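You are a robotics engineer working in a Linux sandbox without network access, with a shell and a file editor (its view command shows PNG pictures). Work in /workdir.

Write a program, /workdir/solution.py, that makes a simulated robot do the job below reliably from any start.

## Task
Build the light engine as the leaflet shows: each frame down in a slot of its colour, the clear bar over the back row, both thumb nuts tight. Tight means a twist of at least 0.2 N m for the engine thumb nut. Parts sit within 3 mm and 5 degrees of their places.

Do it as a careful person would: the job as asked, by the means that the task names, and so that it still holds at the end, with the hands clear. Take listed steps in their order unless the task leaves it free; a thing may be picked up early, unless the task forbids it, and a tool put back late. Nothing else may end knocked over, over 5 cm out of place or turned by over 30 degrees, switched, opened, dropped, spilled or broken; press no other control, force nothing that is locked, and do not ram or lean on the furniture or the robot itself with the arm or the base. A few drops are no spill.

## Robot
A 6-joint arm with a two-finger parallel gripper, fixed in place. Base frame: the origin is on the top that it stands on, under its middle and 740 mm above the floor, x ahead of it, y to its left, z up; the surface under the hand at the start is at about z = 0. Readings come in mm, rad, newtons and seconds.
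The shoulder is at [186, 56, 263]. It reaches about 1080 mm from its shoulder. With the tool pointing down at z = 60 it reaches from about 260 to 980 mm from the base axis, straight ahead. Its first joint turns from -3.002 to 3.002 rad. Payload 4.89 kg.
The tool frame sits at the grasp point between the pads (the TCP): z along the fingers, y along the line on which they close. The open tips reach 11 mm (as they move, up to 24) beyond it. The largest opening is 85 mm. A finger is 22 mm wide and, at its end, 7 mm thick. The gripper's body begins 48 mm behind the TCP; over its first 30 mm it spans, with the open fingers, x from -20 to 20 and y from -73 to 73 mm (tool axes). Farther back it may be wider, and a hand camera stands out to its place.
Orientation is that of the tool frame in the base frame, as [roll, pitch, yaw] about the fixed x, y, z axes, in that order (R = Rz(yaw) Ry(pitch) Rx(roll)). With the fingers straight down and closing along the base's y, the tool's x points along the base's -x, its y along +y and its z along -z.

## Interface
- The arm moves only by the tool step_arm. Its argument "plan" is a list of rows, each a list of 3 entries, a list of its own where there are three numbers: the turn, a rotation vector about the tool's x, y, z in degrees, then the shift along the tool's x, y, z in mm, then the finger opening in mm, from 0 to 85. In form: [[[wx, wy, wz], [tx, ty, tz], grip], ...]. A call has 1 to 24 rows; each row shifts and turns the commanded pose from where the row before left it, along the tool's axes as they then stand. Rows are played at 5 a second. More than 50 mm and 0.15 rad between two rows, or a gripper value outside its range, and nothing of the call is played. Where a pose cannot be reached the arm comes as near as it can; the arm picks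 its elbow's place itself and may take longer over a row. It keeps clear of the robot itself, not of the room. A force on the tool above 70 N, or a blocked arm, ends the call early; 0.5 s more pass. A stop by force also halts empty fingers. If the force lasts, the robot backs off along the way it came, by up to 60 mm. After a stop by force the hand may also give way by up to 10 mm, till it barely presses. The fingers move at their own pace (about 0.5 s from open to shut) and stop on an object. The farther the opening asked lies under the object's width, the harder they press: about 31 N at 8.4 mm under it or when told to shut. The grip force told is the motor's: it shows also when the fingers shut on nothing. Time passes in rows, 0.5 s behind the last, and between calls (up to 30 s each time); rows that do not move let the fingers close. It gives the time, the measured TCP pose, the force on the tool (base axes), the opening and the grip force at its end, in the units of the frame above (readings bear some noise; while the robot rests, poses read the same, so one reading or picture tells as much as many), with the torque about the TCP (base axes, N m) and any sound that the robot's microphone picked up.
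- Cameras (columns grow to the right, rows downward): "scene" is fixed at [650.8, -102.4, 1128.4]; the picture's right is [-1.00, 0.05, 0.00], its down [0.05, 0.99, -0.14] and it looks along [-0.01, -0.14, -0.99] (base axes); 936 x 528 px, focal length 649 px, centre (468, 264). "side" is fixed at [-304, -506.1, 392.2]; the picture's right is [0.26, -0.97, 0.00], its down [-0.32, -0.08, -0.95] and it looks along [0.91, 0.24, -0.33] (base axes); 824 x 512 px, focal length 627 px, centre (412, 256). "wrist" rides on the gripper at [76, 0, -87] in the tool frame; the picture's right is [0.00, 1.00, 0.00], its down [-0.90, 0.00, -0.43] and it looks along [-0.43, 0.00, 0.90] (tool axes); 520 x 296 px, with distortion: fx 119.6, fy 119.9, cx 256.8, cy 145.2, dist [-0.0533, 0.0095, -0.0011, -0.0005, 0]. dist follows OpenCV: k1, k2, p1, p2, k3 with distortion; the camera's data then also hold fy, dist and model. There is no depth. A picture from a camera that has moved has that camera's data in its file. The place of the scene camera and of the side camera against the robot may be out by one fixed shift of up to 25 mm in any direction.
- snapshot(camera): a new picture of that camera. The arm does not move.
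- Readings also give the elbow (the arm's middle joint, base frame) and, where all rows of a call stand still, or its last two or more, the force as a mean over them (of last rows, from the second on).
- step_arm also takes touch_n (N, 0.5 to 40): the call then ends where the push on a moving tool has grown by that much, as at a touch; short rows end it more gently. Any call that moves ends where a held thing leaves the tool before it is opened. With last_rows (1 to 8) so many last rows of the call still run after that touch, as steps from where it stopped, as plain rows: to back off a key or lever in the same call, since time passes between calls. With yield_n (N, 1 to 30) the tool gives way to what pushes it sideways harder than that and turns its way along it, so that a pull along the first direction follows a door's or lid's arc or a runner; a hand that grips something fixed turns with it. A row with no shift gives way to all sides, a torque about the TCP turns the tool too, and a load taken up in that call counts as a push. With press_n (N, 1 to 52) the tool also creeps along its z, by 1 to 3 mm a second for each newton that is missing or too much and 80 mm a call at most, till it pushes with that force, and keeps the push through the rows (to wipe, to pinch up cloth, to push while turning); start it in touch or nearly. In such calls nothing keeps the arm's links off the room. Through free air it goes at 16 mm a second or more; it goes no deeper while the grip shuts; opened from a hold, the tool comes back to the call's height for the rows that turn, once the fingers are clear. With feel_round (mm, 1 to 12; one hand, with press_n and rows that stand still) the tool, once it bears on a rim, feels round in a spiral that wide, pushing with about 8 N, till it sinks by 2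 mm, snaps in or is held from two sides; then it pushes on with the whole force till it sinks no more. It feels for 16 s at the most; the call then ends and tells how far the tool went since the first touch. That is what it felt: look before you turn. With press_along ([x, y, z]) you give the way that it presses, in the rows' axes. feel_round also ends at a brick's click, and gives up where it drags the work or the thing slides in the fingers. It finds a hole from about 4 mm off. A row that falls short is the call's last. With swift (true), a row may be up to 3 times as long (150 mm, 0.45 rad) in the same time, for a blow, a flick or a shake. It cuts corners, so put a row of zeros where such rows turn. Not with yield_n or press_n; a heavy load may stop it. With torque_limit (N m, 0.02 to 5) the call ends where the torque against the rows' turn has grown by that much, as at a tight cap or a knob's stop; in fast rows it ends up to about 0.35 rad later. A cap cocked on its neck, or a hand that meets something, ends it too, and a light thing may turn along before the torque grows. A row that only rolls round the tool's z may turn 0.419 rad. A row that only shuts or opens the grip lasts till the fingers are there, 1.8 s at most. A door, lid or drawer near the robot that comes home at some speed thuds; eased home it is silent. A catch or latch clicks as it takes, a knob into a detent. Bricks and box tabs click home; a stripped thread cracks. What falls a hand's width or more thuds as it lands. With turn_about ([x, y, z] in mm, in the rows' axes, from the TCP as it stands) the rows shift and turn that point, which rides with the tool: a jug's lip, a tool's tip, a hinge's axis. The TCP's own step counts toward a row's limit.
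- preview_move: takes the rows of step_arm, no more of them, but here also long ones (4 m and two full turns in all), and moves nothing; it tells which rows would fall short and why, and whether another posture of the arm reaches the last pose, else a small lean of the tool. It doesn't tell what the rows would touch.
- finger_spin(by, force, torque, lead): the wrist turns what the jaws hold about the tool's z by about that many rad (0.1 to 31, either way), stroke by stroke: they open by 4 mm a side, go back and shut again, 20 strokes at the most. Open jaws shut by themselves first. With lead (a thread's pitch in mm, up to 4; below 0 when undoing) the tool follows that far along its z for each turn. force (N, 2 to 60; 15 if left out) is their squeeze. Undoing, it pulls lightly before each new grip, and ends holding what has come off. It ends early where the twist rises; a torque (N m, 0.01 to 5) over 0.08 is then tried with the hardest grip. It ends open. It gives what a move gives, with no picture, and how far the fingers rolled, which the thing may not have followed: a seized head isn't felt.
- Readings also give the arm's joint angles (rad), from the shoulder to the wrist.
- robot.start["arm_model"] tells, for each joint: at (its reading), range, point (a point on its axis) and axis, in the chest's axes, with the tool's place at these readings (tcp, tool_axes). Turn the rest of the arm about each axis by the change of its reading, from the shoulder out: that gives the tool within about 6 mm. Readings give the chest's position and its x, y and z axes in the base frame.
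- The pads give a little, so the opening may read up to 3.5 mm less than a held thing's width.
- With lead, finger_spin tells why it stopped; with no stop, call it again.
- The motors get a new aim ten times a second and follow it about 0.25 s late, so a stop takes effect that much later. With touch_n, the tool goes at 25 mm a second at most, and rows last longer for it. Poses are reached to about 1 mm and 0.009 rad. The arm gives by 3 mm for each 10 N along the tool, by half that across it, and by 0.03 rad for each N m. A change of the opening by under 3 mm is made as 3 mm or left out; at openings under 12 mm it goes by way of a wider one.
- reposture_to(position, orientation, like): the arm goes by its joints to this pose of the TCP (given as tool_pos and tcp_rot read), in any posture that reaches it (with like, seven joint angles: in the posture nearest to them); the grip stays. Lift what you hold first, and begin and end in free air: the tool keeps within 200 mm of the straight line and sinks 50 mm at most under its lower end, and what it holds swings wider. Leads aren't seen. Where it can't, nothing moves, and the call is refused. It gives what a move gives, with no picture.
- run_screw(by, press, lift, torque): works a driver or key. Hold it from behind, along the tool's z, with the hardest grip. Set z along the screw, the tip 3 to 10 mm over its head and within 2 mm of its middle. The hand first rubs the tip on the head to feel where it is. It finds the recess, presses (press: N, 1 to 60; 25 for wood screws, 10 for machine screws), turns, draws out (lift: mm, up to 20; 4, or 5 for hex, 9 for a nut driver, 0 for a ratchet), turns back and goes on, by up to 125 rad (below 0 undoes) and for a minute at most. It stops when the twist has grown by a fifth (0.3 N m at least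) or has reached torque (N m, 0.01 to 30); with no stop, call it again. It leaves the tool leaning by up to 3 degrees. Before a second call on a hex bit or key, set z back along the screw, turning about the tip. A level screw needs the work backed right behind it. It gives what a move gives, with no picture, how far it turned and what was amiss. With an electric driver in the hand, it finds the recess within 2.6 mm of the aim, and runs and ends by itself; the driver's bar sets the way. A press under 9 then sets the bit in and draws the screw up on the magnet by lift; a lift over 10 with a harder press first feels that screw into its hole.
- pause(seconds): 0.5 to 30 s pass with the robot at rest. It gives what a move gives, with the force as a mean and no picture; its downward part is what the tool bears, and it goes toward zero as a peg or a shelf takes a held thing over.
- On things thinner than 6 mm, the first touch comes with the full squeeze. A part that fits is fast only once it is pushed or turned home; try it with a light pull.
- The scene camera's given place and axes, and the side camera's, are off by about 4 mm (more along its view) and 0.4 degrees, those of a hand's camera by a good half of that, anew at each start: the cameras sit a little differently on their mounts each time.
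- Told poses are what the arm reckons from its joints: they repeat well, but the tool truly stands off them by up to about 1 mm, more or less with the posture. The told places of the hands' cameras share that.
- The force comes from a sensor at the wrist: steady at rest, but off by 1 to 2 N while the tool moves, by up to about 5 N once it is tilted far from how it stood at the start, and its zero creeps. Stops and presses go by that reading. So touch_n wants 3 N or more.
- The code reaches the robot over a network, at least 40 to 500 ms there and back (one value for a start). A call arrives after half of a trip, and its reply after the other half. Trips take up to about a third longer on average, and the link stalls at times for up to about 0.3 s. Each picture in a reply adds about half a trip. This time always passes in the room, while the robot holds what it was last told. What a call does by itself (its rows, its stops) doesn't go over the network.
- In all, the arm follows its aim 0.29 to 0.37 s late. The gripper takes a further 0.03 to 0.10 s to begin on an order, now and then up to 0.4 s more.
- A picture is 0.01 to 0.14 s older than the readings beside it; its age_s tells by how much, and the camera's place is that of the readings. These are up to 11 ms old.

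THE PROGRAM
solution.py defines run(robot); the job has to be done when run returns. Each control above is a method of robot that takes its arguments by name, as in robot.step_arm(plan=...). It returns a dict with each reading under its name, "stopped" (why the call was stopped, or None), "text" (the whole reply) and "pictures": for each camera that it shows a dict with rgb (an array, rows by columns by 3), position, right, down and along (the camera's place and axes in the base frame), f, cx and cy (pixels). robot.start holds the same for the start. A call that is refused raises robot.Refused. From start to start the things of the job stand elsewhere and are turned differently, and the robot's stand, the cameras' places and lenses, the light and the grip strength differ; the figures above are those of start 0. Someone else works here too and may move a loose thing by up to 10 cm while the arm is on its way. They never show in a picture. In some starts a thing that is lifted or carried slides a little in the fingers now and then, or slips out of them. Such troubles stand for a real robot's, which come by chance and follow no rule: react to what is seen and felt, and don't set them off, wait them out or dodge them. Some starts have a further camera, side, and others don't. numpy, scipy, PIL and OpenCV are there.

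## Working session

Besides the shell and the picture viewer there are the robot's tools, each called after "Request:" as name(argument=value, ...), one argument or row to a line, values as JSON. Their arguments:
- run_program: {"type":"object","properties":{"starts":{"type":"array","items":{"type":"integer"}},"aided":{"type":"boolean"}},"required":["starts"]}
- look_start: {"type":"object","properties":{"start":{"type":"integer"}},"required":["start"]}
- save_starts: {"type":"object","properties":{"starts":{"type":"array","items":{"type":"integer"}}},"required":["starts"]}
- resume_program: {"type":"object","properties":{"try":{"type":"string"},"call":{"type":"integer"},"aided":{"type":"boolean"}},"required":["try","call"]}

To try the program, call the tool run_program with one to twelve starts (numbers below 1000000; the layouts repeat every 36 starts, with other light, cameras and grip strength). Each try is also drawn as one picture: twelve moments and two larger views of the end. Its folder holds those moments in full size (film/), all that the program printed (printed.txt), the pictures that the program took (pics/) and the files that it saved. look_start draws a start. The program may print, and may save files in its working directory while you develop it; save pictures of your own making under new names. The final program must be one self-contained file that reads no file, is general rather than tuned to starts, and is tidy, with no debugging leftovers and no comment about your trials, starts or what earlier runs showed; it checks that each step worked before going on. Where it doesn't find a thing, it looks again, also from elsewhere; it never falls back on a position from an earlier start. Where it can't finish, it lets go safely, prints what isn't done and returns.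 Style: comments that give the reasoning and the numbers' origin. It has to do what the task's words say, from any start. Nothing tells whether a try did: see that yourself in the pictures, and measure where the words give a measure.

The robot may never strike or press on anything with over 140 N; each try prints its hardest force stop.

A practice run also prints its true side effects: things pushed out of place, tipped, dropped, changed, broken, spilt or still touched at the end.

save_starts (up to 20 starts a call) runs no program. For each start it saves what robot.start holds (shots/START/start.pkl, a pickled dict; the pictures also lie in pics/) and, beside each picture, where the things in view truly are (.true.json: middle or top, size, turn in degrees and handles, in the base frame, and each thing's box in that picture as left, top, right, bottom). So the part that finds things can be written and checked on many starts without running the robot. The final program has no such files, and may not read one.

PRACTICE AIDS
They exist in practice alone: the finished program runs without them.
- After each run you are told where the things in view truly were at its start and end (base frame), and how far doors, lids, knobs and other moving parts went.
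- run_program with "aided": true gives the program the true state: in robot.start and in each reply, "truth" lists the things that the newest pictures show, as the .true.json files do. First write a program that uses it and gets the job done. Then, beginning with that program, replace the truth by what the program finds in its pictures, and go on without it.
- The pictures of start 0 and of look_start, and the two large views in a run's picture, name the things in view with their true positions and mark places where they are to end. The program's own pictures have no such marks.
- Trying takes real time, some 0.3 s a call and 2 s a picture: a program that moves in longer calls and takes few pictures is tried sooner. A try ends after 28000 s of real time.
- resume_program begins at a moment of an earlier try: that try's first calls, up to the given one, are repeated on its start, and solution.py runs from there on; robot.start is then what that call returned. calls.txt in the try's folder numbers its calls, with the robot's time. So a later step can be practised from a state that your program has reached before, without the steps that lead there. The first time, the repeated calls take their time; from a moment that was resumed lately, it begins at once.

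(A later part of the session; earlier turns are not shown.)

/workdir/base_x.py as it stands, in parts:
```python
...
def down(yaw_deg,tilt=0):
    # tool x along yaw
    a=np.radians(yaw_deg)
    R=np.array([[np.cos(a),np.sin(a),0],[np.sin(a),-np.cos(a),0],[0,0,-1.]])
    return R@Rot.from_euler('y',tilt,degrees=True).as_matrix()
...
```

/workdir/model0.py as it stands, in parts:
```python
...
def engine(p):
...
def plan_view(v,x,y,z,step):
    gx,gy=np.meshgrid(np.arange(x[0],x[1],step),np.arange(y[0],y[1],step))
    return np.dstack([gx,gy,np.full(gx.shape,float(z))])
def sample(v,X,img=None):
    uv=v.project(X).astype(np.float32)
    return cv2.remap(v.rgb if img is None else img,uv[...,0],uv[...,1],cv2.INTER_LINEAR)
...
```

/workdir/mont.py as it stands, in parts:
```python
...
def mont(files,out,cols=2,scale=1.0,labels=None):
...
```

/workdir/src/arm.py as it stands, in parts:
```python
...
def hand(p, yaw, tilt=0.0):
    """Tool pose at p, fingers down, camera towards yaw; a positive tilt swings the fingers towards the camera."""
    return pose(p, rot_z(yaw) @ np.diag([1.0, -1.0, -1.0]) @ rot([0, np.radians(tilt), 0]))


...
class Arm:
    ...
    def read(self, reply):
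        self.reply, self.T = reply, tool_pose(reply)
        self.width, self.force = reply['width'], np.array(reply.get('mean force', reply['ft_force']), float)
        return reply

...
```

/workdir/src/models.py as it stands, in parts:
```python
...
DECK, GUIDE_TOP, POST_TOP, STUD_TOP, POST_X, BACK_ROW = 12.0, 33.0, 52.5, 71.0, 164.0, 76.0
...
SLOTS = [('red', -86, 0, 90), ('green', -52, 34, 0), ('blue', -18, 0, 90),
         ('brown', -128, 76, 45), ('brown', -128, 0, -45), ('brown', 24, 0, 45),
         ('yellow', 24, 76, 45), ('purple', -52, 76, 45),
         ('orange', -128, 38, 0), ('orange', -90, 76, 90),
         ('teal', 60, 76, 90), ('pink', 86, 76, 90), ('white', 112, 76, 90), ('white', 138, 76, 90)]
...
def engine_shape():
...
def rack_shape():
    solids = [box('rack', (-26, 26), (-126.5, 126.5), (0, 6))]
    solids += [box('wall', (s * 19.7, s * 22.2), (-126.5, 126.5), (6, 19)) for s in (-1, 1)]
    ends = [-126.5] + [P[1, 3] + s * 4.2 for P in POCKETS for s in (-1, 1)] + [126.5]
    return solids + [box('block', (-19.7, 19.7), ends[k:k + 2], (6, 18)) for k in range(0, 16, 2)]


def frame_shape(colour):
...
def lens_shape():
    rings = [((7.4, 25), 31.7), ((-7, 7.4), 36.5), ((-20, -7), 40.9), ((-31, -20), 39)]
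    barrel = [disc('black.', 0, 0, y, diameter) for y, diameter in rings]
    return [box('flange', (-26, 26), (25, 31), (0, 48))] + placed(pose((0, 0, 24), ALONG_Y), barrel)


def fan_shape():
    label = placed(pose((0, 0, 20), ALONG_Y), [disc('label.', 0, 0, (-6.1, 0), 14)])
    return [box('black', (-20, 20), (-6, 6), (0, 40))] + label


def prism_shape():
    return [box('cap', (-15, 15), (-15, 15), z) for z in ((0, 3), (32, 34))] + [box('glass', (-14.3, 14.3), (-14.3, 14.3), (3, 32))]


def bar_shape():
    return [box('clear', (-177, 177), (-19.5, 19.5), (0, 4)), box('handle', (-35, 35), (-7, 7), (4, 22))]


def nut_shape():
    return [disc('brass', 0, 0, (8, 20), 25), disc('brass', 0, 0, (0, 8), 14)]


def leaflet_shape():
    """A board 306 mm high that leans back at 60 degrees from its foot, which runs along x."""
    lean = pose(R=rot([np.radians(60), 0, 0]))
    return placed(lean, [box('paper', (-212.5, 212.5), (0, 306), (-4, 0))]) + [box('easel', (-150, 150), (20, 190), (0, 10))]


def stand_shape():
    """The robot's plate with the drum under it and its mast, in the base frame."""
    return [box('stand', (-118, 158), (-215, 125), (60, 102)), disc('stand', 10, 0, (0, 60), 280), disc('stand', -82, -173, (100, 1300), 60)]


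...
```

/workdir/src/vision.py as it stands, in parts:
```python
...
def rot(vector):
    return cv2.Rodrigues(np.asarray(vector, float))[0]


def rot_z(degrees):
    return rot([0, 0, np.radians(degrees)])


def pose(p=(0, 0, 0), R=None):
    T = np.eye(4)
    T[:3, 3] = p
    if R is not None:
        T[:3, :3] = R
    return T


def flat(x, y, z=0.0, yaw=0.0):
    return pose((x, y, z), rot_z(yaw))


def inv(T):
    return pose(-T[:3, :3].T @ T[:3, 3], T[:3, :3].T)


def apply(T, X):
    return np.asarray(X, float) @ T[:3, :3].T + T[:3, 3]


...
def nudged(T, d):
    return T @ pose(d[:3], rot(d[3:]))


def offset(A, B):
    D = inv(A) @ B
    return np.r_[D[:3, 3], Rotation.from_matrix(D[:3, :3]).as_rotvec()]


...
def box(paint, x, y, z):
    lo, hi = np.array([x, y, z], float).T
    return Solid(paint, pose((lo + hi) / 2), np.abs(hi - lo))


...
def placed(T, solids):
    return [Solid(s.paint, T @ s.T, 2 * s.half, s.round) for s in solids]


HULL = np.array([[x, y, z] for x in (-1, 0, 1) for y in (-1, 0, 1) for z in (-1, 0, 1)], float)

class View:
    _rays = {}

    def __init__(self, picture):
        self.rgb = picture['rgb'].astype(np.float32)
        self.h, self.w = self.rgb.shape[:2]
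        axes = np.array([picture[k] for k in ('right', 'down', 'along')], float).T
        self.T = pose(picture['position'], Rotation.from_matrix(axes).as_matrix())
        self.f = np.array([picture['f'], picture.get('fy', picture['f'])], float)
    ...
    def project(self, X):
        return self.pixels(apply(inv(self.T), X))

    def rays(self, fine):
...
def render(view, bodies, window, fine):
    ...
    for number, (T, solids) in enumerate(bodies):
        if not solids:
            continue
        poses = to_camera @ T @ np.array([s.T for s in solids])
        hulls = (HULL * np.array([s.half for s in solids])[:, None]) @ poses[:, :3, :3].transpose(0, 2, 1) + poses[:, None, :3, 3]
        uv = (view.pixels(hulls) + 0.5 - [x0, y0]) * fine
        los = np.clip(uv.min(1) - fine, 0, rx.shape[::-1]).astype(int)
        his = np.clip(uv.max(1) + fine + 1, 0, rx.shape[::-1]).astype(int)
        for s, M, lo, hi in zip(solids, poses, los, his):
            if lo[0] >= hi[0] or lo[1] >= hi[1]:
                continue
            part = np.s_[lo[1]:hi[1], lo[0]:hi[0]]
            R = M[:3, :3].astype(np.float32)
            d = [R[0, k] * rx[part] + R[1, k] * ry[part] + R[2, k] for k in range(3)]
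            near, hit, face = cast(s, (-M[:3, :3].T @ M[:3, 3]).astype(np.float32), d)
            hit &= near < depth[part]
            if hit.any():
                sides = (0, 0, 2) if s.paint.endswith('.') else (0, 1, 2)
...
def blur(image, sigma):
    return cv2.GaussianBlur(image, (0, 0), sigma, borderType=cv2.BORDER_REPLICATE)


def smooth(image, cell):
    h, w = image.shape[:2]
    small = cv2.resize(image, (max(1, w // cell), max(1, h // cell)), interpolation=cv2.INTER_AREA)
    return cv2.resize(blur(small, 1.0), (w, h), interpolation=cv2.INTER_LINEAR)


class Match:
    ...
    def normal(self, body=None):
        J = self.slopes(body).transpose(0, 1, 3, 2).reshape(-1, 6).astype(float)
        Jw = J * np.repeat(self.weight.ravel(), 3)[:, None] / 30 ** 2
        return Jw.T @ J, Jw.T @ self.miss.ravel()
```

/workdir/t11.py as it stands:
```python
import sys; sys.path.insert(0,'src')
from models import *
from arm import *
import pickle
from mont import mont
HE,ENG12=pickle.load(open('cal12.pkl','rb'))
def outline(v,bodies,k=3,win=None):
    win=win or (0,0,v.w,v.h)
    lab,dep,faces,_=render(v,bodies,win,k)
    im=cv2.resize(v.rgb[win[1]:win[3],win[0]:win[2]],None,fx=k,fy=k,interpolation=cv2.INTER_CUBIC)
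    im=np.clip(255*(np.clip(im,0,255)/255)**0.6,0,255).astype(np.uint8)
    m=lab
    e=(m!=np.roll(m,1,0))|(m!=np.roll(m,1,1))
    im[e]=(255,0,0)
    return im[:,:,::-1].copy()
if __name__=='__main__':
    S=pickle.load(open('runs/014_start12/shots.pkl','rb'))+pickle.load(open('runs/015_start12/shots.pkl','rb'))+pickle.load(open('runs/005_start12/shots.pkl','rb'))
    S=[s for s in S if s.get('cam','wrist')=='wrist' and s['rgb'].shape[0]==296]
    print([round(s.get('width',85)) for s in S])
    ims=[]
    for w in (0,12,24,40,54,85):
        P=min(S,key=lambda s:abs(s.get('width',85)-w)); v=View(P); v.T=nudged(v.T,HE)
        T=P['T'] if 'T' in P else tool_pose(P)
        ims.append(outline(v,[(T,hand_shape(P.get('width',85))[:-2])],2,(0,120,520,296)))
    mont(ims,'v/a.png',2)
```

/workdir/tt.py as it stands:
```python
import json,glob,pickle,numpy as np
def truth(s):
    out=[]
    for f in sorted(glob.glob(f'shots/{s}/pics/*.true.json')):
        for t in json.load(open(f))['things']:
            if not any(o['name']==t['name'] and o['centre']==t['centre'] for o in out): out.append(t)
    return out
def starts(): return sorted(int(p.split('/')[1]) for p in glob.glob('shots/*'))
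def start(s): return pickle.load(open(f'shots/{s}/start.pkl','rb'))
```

View /workdir/v/a.png

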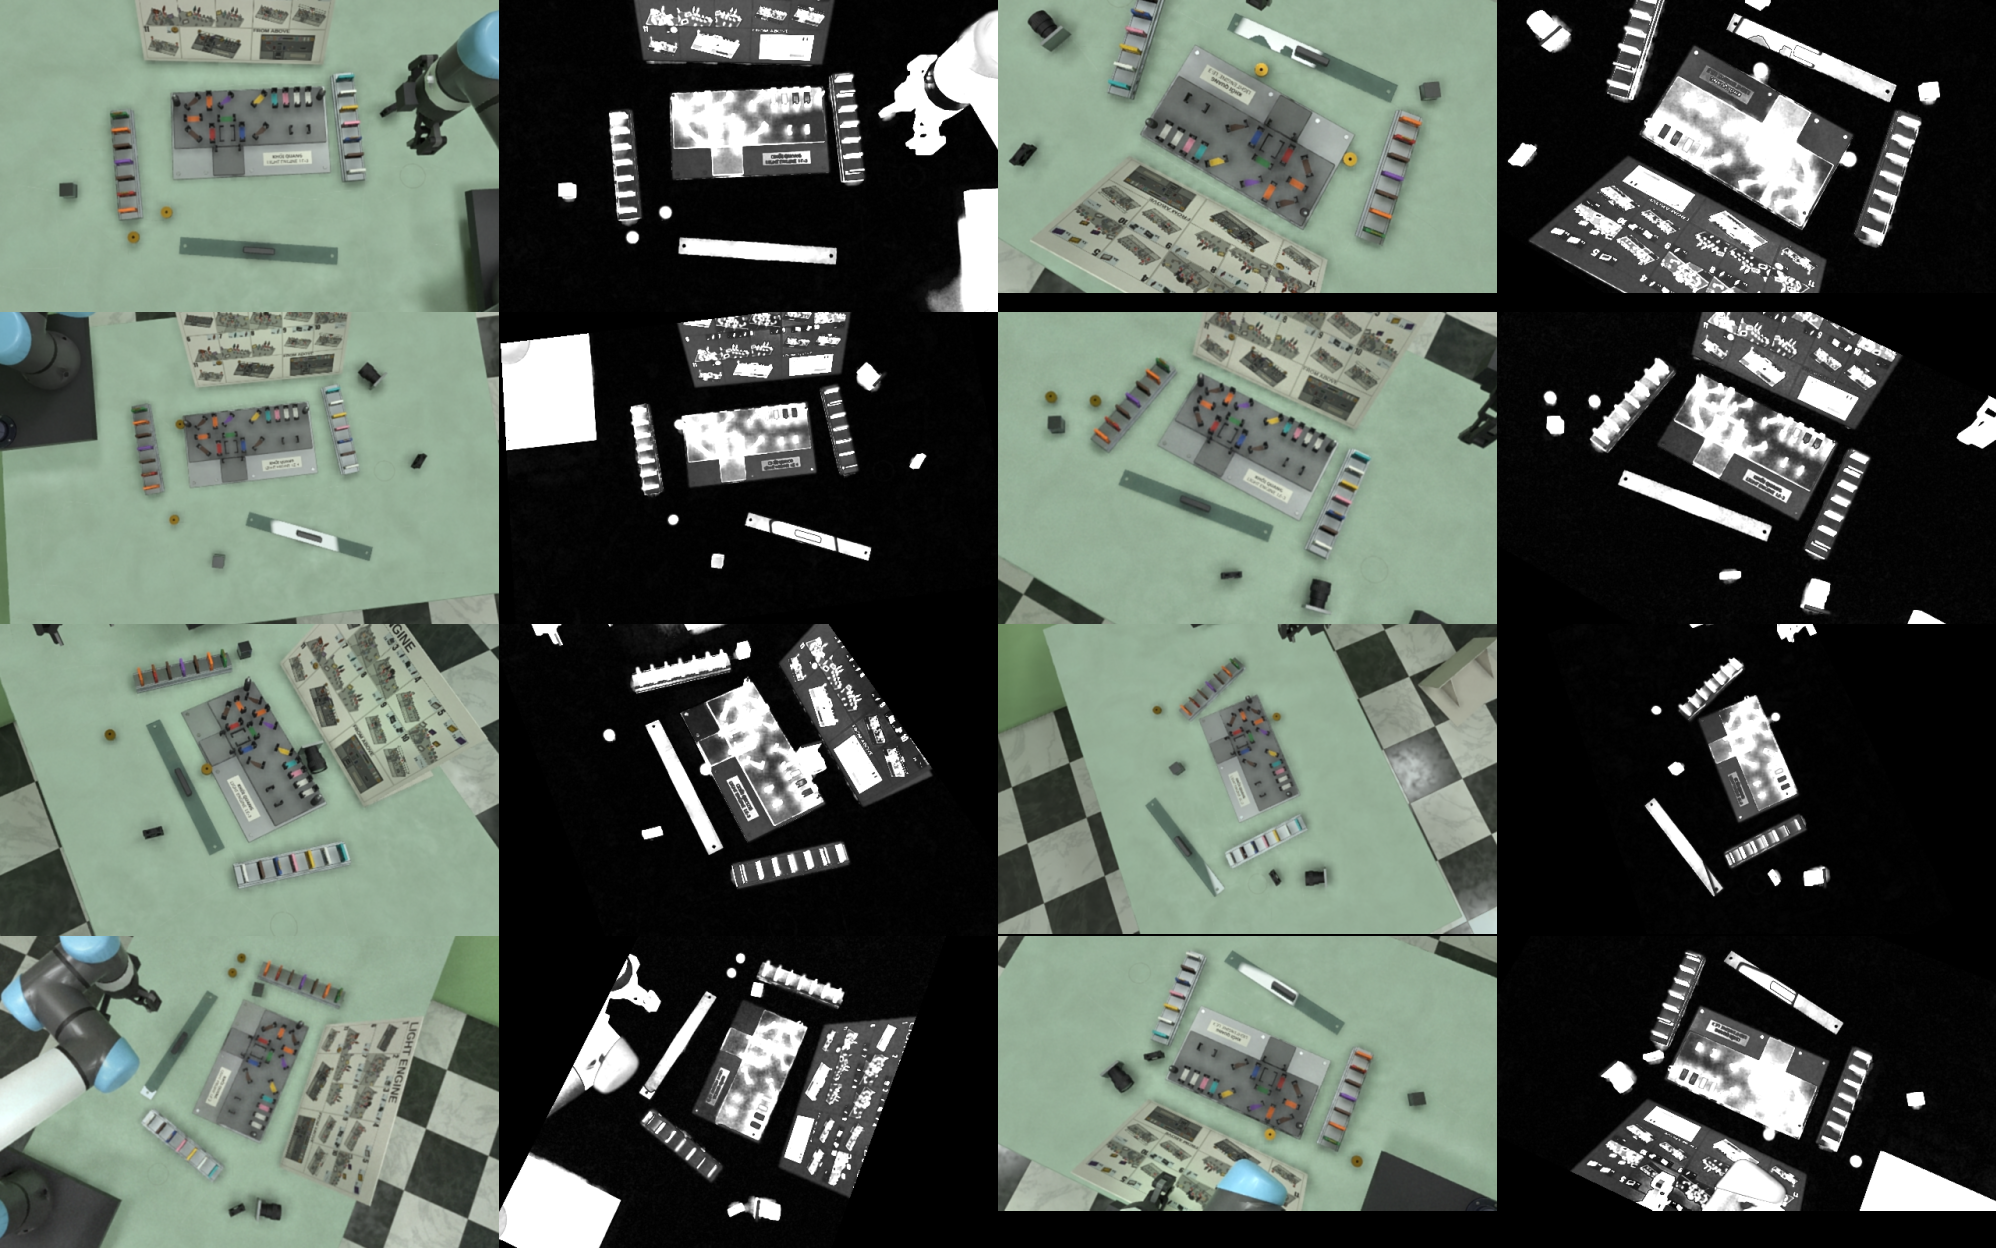

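```bash
cd /workdir && cat > t16.py <<'EOF'
from t11 import *
from tt import *
from model0 import plan_view,sample
E=pickle.load(open('eng_scene.pkl','rb'))
for s in starts():
    for t in truth(s):
        if t['tilt'] or t['foot_top_z'][0] not in (0,6): print(s,t)
ims=[];L=[]
for s,p in ((9,(-170,50)),(14,(70,110)),(14,(-20,-100)),(34,(-100,100)),(21,(-70,110)),(19,(-100,110)),(3,(-185,-90)),(2,(-185,-20)),(6,(-190,60)),(26,(-190,-60)),(7,(-190,-70)),(31,(-70,120))):
    S=start(s);v=View(S['pictures']['scene']);T=E[s][0]
    X=apply(T,plan_view(v,(p[0]-70,p[0]+70),(p[1]-70,p[1]+70),10,0.4))
    im=np.clip(255*(np.clip(sample(v,X),0,255)/255)**0.7,0,255).astype(np.uint8)[::-1,:,::-1].copy()
    ims.append(im);L.append(s)
mont(ims,'v/a.png',4,labels=L)
EOF
python3 t16.py
```

```text
(no output)
```

View /workdir/v/a.png

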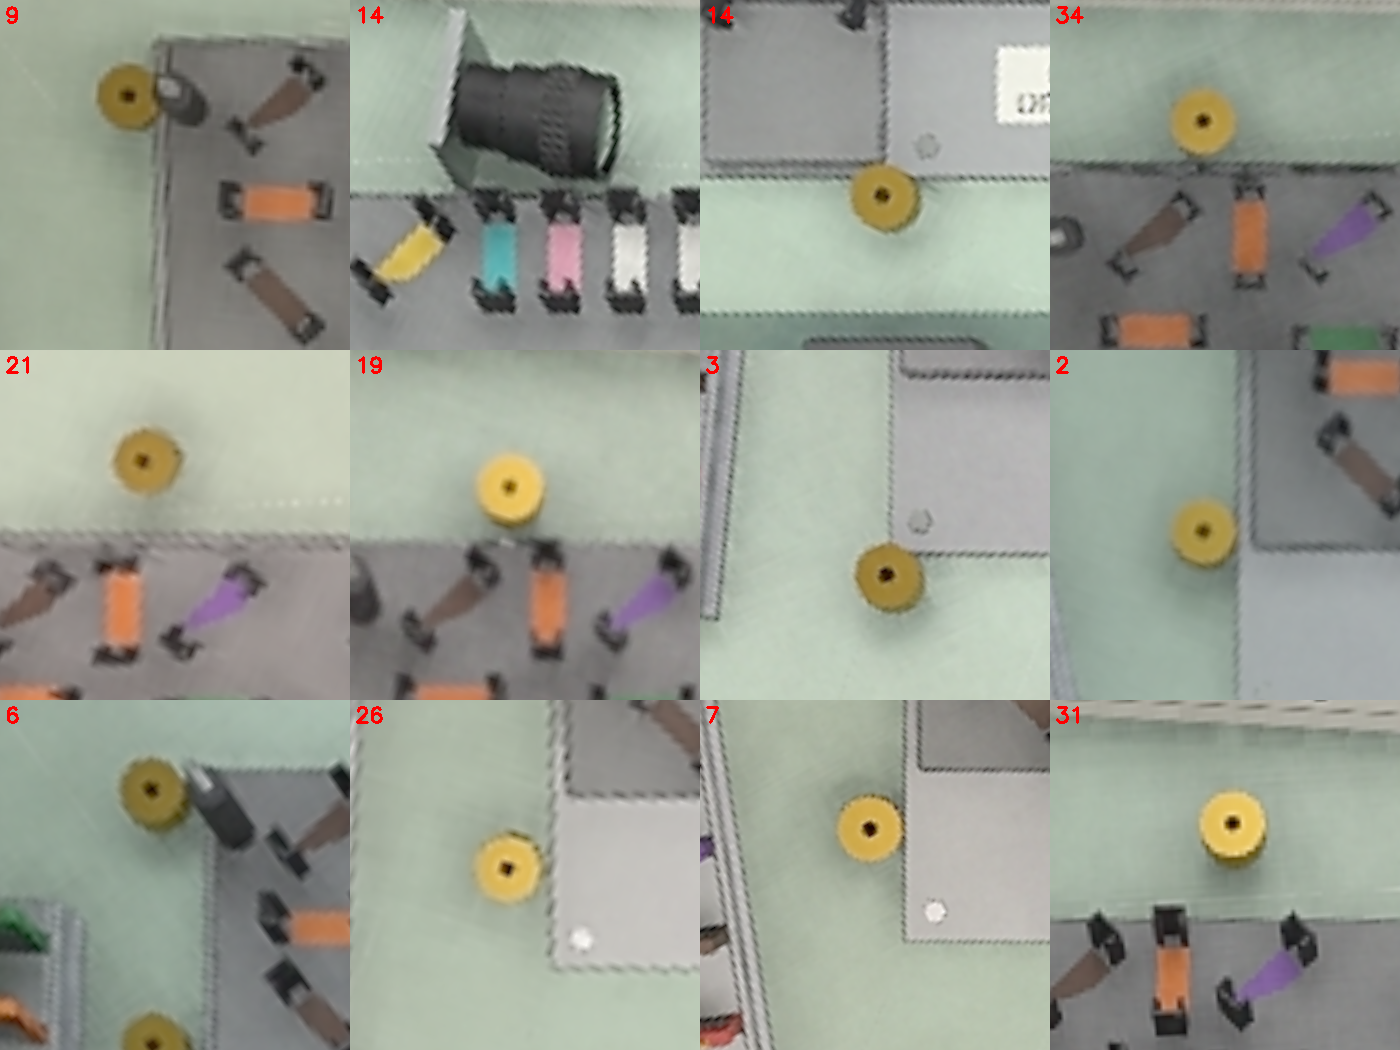

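```bash
cd /workdir && cat >> src/models.py <<'EOF'


# ---------------------------------------------------------------------------------------------
# Kinds of part, and the ways in which the jaws can hold them.
# ---------------------------------------------------------------------------------------------

def turned(axis, count):
    return [pose(R=rot(np.multiply(axis, 2 * np.pi * k / count))) for k in range(count)]


def rectangle(x, z):
    """Points 1 mm apart, so that their count is an area."""
    return np.array([(a, b) for a in np.arange(x[0] + 0.5, x[1]) for b in np.arange(z[0] + 0.5, z[1])])


class Pinch:
    """Two parallel faces of a part. T puts its y along the closing line, midway between them; the pads
    may bear on the points `bear` (x, z) and stay off `spare`. `area` (mm2) makes a sure hold, and
    `cost` ranks the pinches of one part."""

    def __init__(self, T, width, bear, area, cost=0.0, spare=None):
        self.T, self.width, self.bear, self.area, self.cost, self.spare = T, width, bear, area, cost, spare


class Kind:
    """`turns` leave the part looking the same; `entry` is how deep it goes into its seat."""

    def __init__(self, name, solids, turns, entry, pinches):
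        self.name, self.solids, self.turns, self.entry, self.pinches = name, solids, turns, entry, pinches
        self.hull = np.concatenate([outline(s) for s in solids])
        self.centre = (self.hull.min(0) + self.hull.max(0)) / 2
        self.radius = np.linalg.norm(self.hull - self.centre, axis=1).max()
        self.grips = None

    def lying(self, R, x, y):
        """The pose in which the part, turned by R, rests on the table with its middle over (x, y)."""
        middle = R @ self.centre
        return pose((x - middle[0], y - middle[1], -(self.hull @ R[2]).min()), R)


ACROSS, UPRIGHT = rot_z(90), rot([np.pi / 2, 0, 0])
HALF_TURN = turned((0, 0, 1), 2)
# The six faces that a part can lie on, upright first and upside down last.
RESTS = [np.eye(3)] + [rot(np.multiply(axis, np.pi / 2)) for axis in ((1, 0, 0), (-1, 0, 0), (0, 1, 0), (0, -1, 0), (2, 0, 0))]


def frame_kind(colour):
    # The pads stay off the pane. Held by its edges, a frame shows its face to the hand camera.
    window = rectangle((-13, 13), (6, 30))
    faces = np.r_[rectangle((-18, 18), (31, 40)), rectangle((-18, 18), (0, 5))]
    pinches = [Pinch(pose(R=ACROSS), 36, rectangle((-3, 3), (0, 40)), 72),
               Pinch(pose(), 6, faces, 190, 0.5, window)]
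    if colour not in ('red', 'green', 'blue'):
        pinches.append(Pinch(pose((0, 0, 20), UPRIGHT), 40, rectangle((-18, 18), (-3, 3)), 72, 0.6))
    return Kind(colour, frame_shape(colour), HALF_TURN, GUIDE_TOP - DECK, pinches)


def lens_kind():
    flange = rectangle((-26, 26), (0, 48))
    flange = flange[np.hypot(flange[:, 0], flange[:, 1] - 24) > 17]
    rim = rectangle((-3, 3), (-24, 24))
    return Kind('lens', lens_shape(), [pose()], GUIDE_TOP - DECK,
                [Pinch(pose((0, 0, 24), ACROSS), 40, rectangle((-20, 7), (-7, 3)), 220),
                 Pinch(pose((0, 28, 0)), 6, flange, 170, 1.0),
                 Pinch(pose((0, 28, 24), ACROSS), 52, rim, 90, 1.5),
                 Pinch(pose((0, 0, 24), rot([0, np.pi / 2, 0]) @ ACROSS), 40, rectangle((-20, 7), (-7, 7)), 220, 0.5)])


def fan_kind():
    hub = pose((0, 0, 20))
    return Kind('fan', fan_shape(), [hub @ S @ inv(hub) for S in turned((0, 1, 0), 4)], 30 - DECK,
                [Pinch(pose(R=ACROSS), 40, rectangle((-6, 6), (0, 40)), 140),
                 Pinch(pose(), 12, rectangle((-20, 20), (0, 40)), 250, 0.3),
                 Pinch(pose((0, 0, 20), UPRIGHT), 40, rectangle((-20, 20), (-6, 6)), 140, 0.3)])


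def prism_kind():
    return Kind('prism', prism_shape(), turned((0, 0, 1), 4), 20 - DECK,
                [Pinch(pose(), 30, rectangle((-15, 15), (0, 34)), 260),
                 Pinch(pose((0, 0, 17), UPRIGHT), 34, rectangle((-15, 15), (-15, 15)), 260, 0.5)])


def bar_kind():
    return Kind('bar', bar_shape(), HALF_TURN, STUD_TOP - POST_TOP, [Pinch(pose(), 14, rectangle((-35, 35), (5, 22)), 330)])


def nut_kind():
    # It slips 8 mm over the stud's plain end before the thread takes it.
    return Kind('nut', nut_shape(), turned((0, 0, 1), 12), 8.0, [Pinch(pose(), 25, rectangle((-4, 4), (8, 20)), 85)])
EOF
python3 - <<'EOF'
s=open('/workdir/src/vision.py').read()
s=s.replace("""class View:""","""CORNERS = HULL[np.all(HULL != 0, axis=1)]
RIMS = np.array([[np.cos(a), np.sin(a), z] for a in np.arange(12) * np.pi / 6 for z in (-1, 1)])


def outline(solid):
    \"\"\"The points whose convex hull is the solid.\"\"\"
    return apply(solid.T, (RIMS if solid.round else CORNERS) * solid.half)


class View:""")
s=s.replace("""        for s, M, lo, hi in zip(solids, poses, los, his):
            if lo[0] >= hi[0] or lo[1] >= hi[1]:""","""        for s, M, lo, hi, ahead in zip(solids, poses, los, his, hulls[..., 2].max(1)):
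            if lo[0] >= hi[0] or lo[1] >= hi[1] or ahead < 1:""")
open('/workdir/src/vision.py','w').write(s)
EOF
cat > src/world.py <<'EOF'
from models import *

# ---------------------------------------------------------------------------------------------
# What is known to stand where, and how near the robot comes to it.
# ---------------------------------------------------------------------------------------------

BENCH = ((-690, 690), (-470, 390))    # the table top round the engine, which is bolted to it


class Thing:
    def __init__(self, name, solids, T=None):
        self.name, self.solids, self.T = name, solids, T


class Part(Thing):
    """A loose part; T is None while it isn't known where it lies, and while it is in the hand."""

    def __init__(self, kind):
        super().__init__(kind.name, kind.solids)
        self.kind = kind
        self.rack = None        # the rack that it still stands in
        self.tumbled = False    # it has fallen or been knocked, and may lie any way up
        self.fitted = False

    def middle(self):
        return apply(self.T, self.kind.centre)


class World:
    def __init__(self):
        self.engine, self.leaflet = Thing('engine', engine_shape()), Thing('leaflet', leaflet_shape())
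        self.stand = Thing('stand', stand_shape(), pose())
        self.racks = [Thing('rack', rack_shape()) for _ in range(2)]
        frames, nut = {colour: frame_kind(colour) for colour, *_ in SLOTS}, nut_kind()
        # Each kind with its seat in the engine's frame, in the leaflet's order. The lens has its
        # flange in the guides at y = -36; a nut first rests 6 turns of 1 mm above the bar.
        self.steps = ([(prism_kind(), flat(-52, 0, DECK))] + [(frames[c], flat(x, y, DECK, turn)) for c, x, y, turn in SLOTS]
                      + [(fan_kind(), flat(113, 0, DECK)), (lens_kind(), flat(-52, -64, DECK)), (bar_kind(), flat(0, BACK_ROW, POST_TOP))]
                      + [(nut, flat(x, BACK_ROW, STUD_TOP - nut.entry)) for x in (-POST_X, POST_X)])
        self.parts = [Part(kind) for kind, _ in self.steps]

    def things(self, but=()):
        return [t for t in [self.engine, self.leaflet, self.stand] + self.racks + self.parts if t.T is not None and t not in but]

    def bodies(self, but=()):
        return [(t.T, t.solids) for t in self.things(but)]

    def on_bench(self, X, margin=0.0):
        local = apply(inv(self.engine.T), X)
        return np.all([(local[..., k] > lo + margin) & (local[..., k] < hi - margin) for k, (lo, hi) in enumerate(BENCH)], axis=0)


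class Boxes:
    """Solids as arrays, for measuring gaps; a round one counts as the box that holds it."""

    def __init__(self, bodies):
        self.T = np.array([T @ s.T for T, solids in bodies for s in solids])
        self.half = np.array([s.half for _, solids in bodies for s in solids])

    def distances(self, points):
        """From each point to each box."""
        local = np.einsum('pnk,nkj->pnj', points[:, None] - self.T[:, :3, 3], self.T[:, :3, :3])
        return np.linalg.norm(np.maximum(np.abs(local) - self.half, 0), axis=2)

    def gaps(self, other, T, far=30.0):
        """For each of the other boxes, moved by T, the gap to the nearest of these (separating axes), `far` at most."""
        B = T @ other.T
        j, i = np.nonzero(self.distances(B[:, :3, 3]) < np.linalg.norm(other.half, axis=1)[:, None] + far)
        gaps = np.full(len(B), far)
        if len(i):
            a, b = self.T[i, :3, :3].transpose(0, 2, 1), B[j, :3, :3].transpose(0, 2, 1)
            axes = np.concatenate([a, b, np.cross(a[:, :, None], b[:, None]).reshape(-1, 9, 3)], 1)
            apart = np.abs(axes @ (B[j, :3, 3] - self.T[i, :3, 3])[..., None])
            apart -= np.abs(axes @ a.transpose(0, 2, 1)) @ self.half[i, :, None] + np.abs(axes @ b.transpose(0, 2, 1)) @ other.half[j, :, None]
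            length = np.linalg.norm(axes, axis=2)
            np.minimum.at(gaps, j, np.where(length > 0.01, apart[..., 0] / np.maximum(length, 0.01), -1e3).max(1))
        return gaps

    def heights(self, T):
        """The lowest point of each box, moved by T."""
        B = T @ self.T
        return B[:, 2, 3] - (np.abs(B[:, 2, :3]) * self.half).sum(1)
EOF
cat > src/sight.py <<'EOF'
from world import *

# ---------------------------------------------------------------------------------------------
# Finding things in pictures.
# ---------------------------------------------------------------------------------------------

# Colours as they look once a picture is balanced so that the table has its own.
PAINT = {name: np.array(rgb, np.float32) for name, rgb in {
    'table': (150, 175, 152), 'plate': (140, 140, 146), 'deck': (98, 98, 101), 'label': (185, 185, 178),
    'guide': (28, 29, 28), 'stud': (120, 120, 120), 'red': (150, 42, 42), 'green': (48, 105, 58), 'blue': (48, 68, 135),
    'brown': (80, 60, 54), 'yellow': (195, 160, 55), 'purple': (95, 55, 140), 'orange': (195, 100, 45),
    'teal': (55, 135, 138), 'pink': (190, 115, 145), 'white': (190, 190, 188)}.items()}
TABLE = PAINT['table']


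def whole(view):
    return 0, 0, view.w, view.h


def ground(view, z=0.0):
    """Where the ray of each pixel meets the height z; far away for rays that don't point down."""
    x, y = view.rays(1)
    d = np.dstack([x, y, np.ones_like(x)]) @ view.T[:3, :3].T
    return view.T[:3, 3] + d * ((z - view.T[2, 3]) / np.minimum(d[..., 2:], -1e-3))


def off_colour(image, colour, dim, bright):
    """How far pixels are from a colour that may be lit more or less brightly."""
    light = (image * colour).sum(-1) / np.maximum((colour * colour).sum(-1), 1.0)
    return np.linalg.norm(image - np.clip(light, dim, bright)[..., None] * colour, axis=-1)


def balance(view, world):
    """Evens out colour cast, exposure and uneven light, by the table's colour round each pixel."""
    view.bench = world.on_bench(ground(view))
    bare = view.bench & (view.valid > 0) & (render(view, world.bodies(), whole(view), 1)[0] == 0)
    soft = blur(view.rgb, 0.7)
    tone = np.median(soft[bare], axis=0)
    weight = (bare & (off_colour(soft, tone, 0.75, 1.3) < 8)).astype(np.float32)
    local = (smooth(soft * weight[..., None], 24) + 0.01 * tone) / (smooth(weight, 24)[..., None] + 0.01)
    view.rgb = view.rgb * TABLE / local


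def strange(view, bodies):
    """For each pixel, from 0 to 1: it shows something that is neither the table nor one of the bodies."""
    label, _, faces, _ = render(view, bodies, whole(view), 1)
    image, weight = blur(view.rgb, 0.6), view.valid + 1e-3
    for _ in range(2):
        sums = np.stack([np.bincount(label.ravel(), (image[..., c] * weight).ravel(), len(faces)) for c in range(3)], 1)
        colours = (sums / (np.bincount(label.ravel(), weight.ravel(), len(faces))[:, None] + 1e-6)).astype(np.float32)
        colours[0] = TABLE
        weight = view.valid / (1 + ((image - colours[label]) ** 2).sum(2) / 30 ** 2) + 1e-3
    # The table's hue is true to 2 levels and shadows take up to a quarter of its light; painted
    # and shiny things vary more.
    bare = cv2.erode((label == 0).astype(np.uint8), np.ones((3, 3), np.uint8)) > 0
    expected = blur(colours[label], 1.0)
    odd = np.where(bare, off_colour(image, expected, 0.72, 1.2) / 5 - 1, off_colour(image, expected, 0.65, 1.5) / 10 - 1.2)
    return np.clip(odd, 0, 1), label


class Silhouette:
    """Compares a shape's outline with the pixels that are marked in one or more views."""

    def __init__(self, solids, views, marks):
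        shapes = [outline(s) for s in solids if not s.paint.startswith(('pane', 'label', 'easel'))]
        self.points, self.ends = np.concatenate(shapes), np.cumsum([len(s) for s in shapes])[:-1]
        self.views, self.marks = views, marks

    def masks(self, T, margin):
        for view, mark in zip(self.views, self.marks):
            uv = view.project(apply(T, self.points))
            x0, y0 = np.clip(uv.min(0) - margin, 0, (view.w - 1, view.h - 1)).astype(int)
            x1, y1 = np.clip(uv.max(0) + margin + 2, (x0 + 1, y0 + 1), (view.w, view.h)).astype(int)
            mask = np.zeros((y1 - y0, x1 - x0), np.uint8)
            for shape in np.split(np.round(8 * (uv - (x0, y0))).astype(np.int32), self.ends):
                cv2.fillConvexPoly(mask, cv2.convexHull(shape), 1, shift=3)
            yield mask, mark[y0:y1, x0:x1]

    def gain(self, T):
        """Marks are +1 for the thing, -1 against it and 0 where nothing can be told."""
        return sum(float(mark[mask > 0].sum()) for mask, mark in self.masks(T, 0))

    def share(self, T):
        """From 0 to 1: the outline is filled, and nothing is left over round it."""
        good = bad = 0.0
        for mask, mark in self.masks(T, 6):
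            ring = cv2.dilate(mask, np.ones((11, 11), np.uint8)) > cv2.dilate(mask, np.ones((3, 3), np.uint8))
            good += np.maximum(mark[mask > 0], 0).sum()
            bad += (0.5 - np.minimum(mark[mask > 0], 0.5)).sum() / 1.5 + np.maximum(mark[ring], 0).sum()
        return good / (good + bad + 5)

    def climb(self, T, centre, steps, rounds=3):
        """Moves T uphill by ever smaller steps: shifts along the base axes and turns about the shape's centre."""
        best, moves = self.gain(T), np.diag(steps)[np.flatnonzero(steps)]
        for _ in range(rounds):
            for _ in range(12):
                middle = apply(T, centre)
                tries = [pose(middle + d[:3], rot(np.radians(d[3:]))) @ pose(-middle) @ T for d in np.r_[moves, -moves]]
                gains = [self.gain(t) for t in tries]
                if max(gains) <= best:
                    break
                best, T = max(gains), tries[int(np.argmax(gains))]
            moves = moves / 2
        return T


def fit(views, others, solids, T, spread, pivot=None, softs=(1.5, 1, 0.5, 0, 0), margin=8):
    """Moves a body from T until its drawing matches the views. `spread` is how far it may be off (mm and
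    degrees) along and about the axes of `pivot`. Gives the pose and the last Match of each view."""
    start = pose(T[:3, 3]) if pivot is None else pivot
    shape, P = placed(inv(start) @ T, solids), start
    firm = np.diag(1 / (np.maximum(spread, 1e-3) * ([1.0] * 3 + [np.pi / 180] * 3)) ** 2)
    for soften in softs:
        H, g, matches = firm.copy(), -firm @ offset(start, P), []
        for view in views:
            window = view.window(P, shape, margin + 2 * soften)
            if min(window[2] - window[0], window[3] - window[1]) > 8:
                matches.append(Match(view, [(P, shape)] + others, window, 2 if soften > 1 else 3, soften))
                h, b = matches[-1].normal(0)
                H, g = H + h, g + b
        P = nudged(P, np.linalg.solve(H, g))
    return P @ inv(start) @ T, matches


def sample(view, X, image):
    uv = view.project(X).astype(np.float32)
    return cv2.remap(image, uv[..., 0], uv[..., 1], cv2.INTER_LINEAR)


def find_engine(view, around, reach, turns):
    """Correlates the engine's plan with the picture laid flat on the deck's height; gives (score, pose)."""
    step, half = 4.0, np.array([188, 112])
    X = np.dstack(np.meshgrid(*(np.arange(-h, h + 0.1, step / 3) for h in half), [0.0]))
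    plan = np.tile(TABLE, X.shape[:2] + (1,))
    for s in sorted(engine_shape(), key=lambda s: s.T[2, 3] + s.half[2]):
        plan[np.all(np.abs(apply(inv(s.T), X)[..., :2]) < s.half[:2], axis=2)] = PAINT[s.paint.strip('.')]
    plan = blur(plan, 2)[::3, ::3]
    xs, ys = (np.arange(-h - reach, h + reach + 0.1, step) for h in half)
    X, image, found = np.dstack(np.meshgrid(xs, ys, [DECK])), blur(view.rgb, 1.0), []
    image[view.valid == 0] = image.mean((0, 1))
    for turn in turns:
        T = around @ flat(0, 0, 0, turn)
        _, score, _, (i, j) = cv2.minMaxLoc(cv2.matchTemplate(sample(view, apply(T, X), image), plan, cv2.TM_CCOEFF_NORMED))
        found.append((score, T @ flat(xs[i] + half[0], ys[j] + half[1])))
    return max(found, key=lambda f: f[0])


def fit_camera(view, bodies, softs):
    """Moves the view's camera until the first of the bodies matches; gives how firmly the picture tells its pose."""
    for soften in softs:
        H, g = Match(view, bodies, view.window(*bodies[0], 6 + 2 * soften), 2, soften).normal()
        view.T = nudged(view.T, np.linalg.solve(H + np.diag([1e-2] * 3 + [3e3] * 3), g))
    return H


def blobs(view, mark, least=25):
    """The marked patches: (pixel at the middle, count of pixels)."""
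    _, _, stats, middles = cv2.connectedComponentsWithStats((mark > 0.3).astype(np.uint8))
    return [(m, s[cv2.CC_STAT_AREA]) for m, s in zip(middles[1:], stats[1:]) if s[cv2.CC_STAT_AREA] >= least]


def ray_point(view, pixel, z):
    x, y = (r[int(round(pixel[1])), int(round(pixel[0]))] for r in view.rays(1))
    d = view.T[:3, :3] @ (x, y, 1)
    return view.T[:3, 3] + d * (z - view.T[2, 3]) / min(d[2], -1e-3)
EOF
```

```text
(no output)
```

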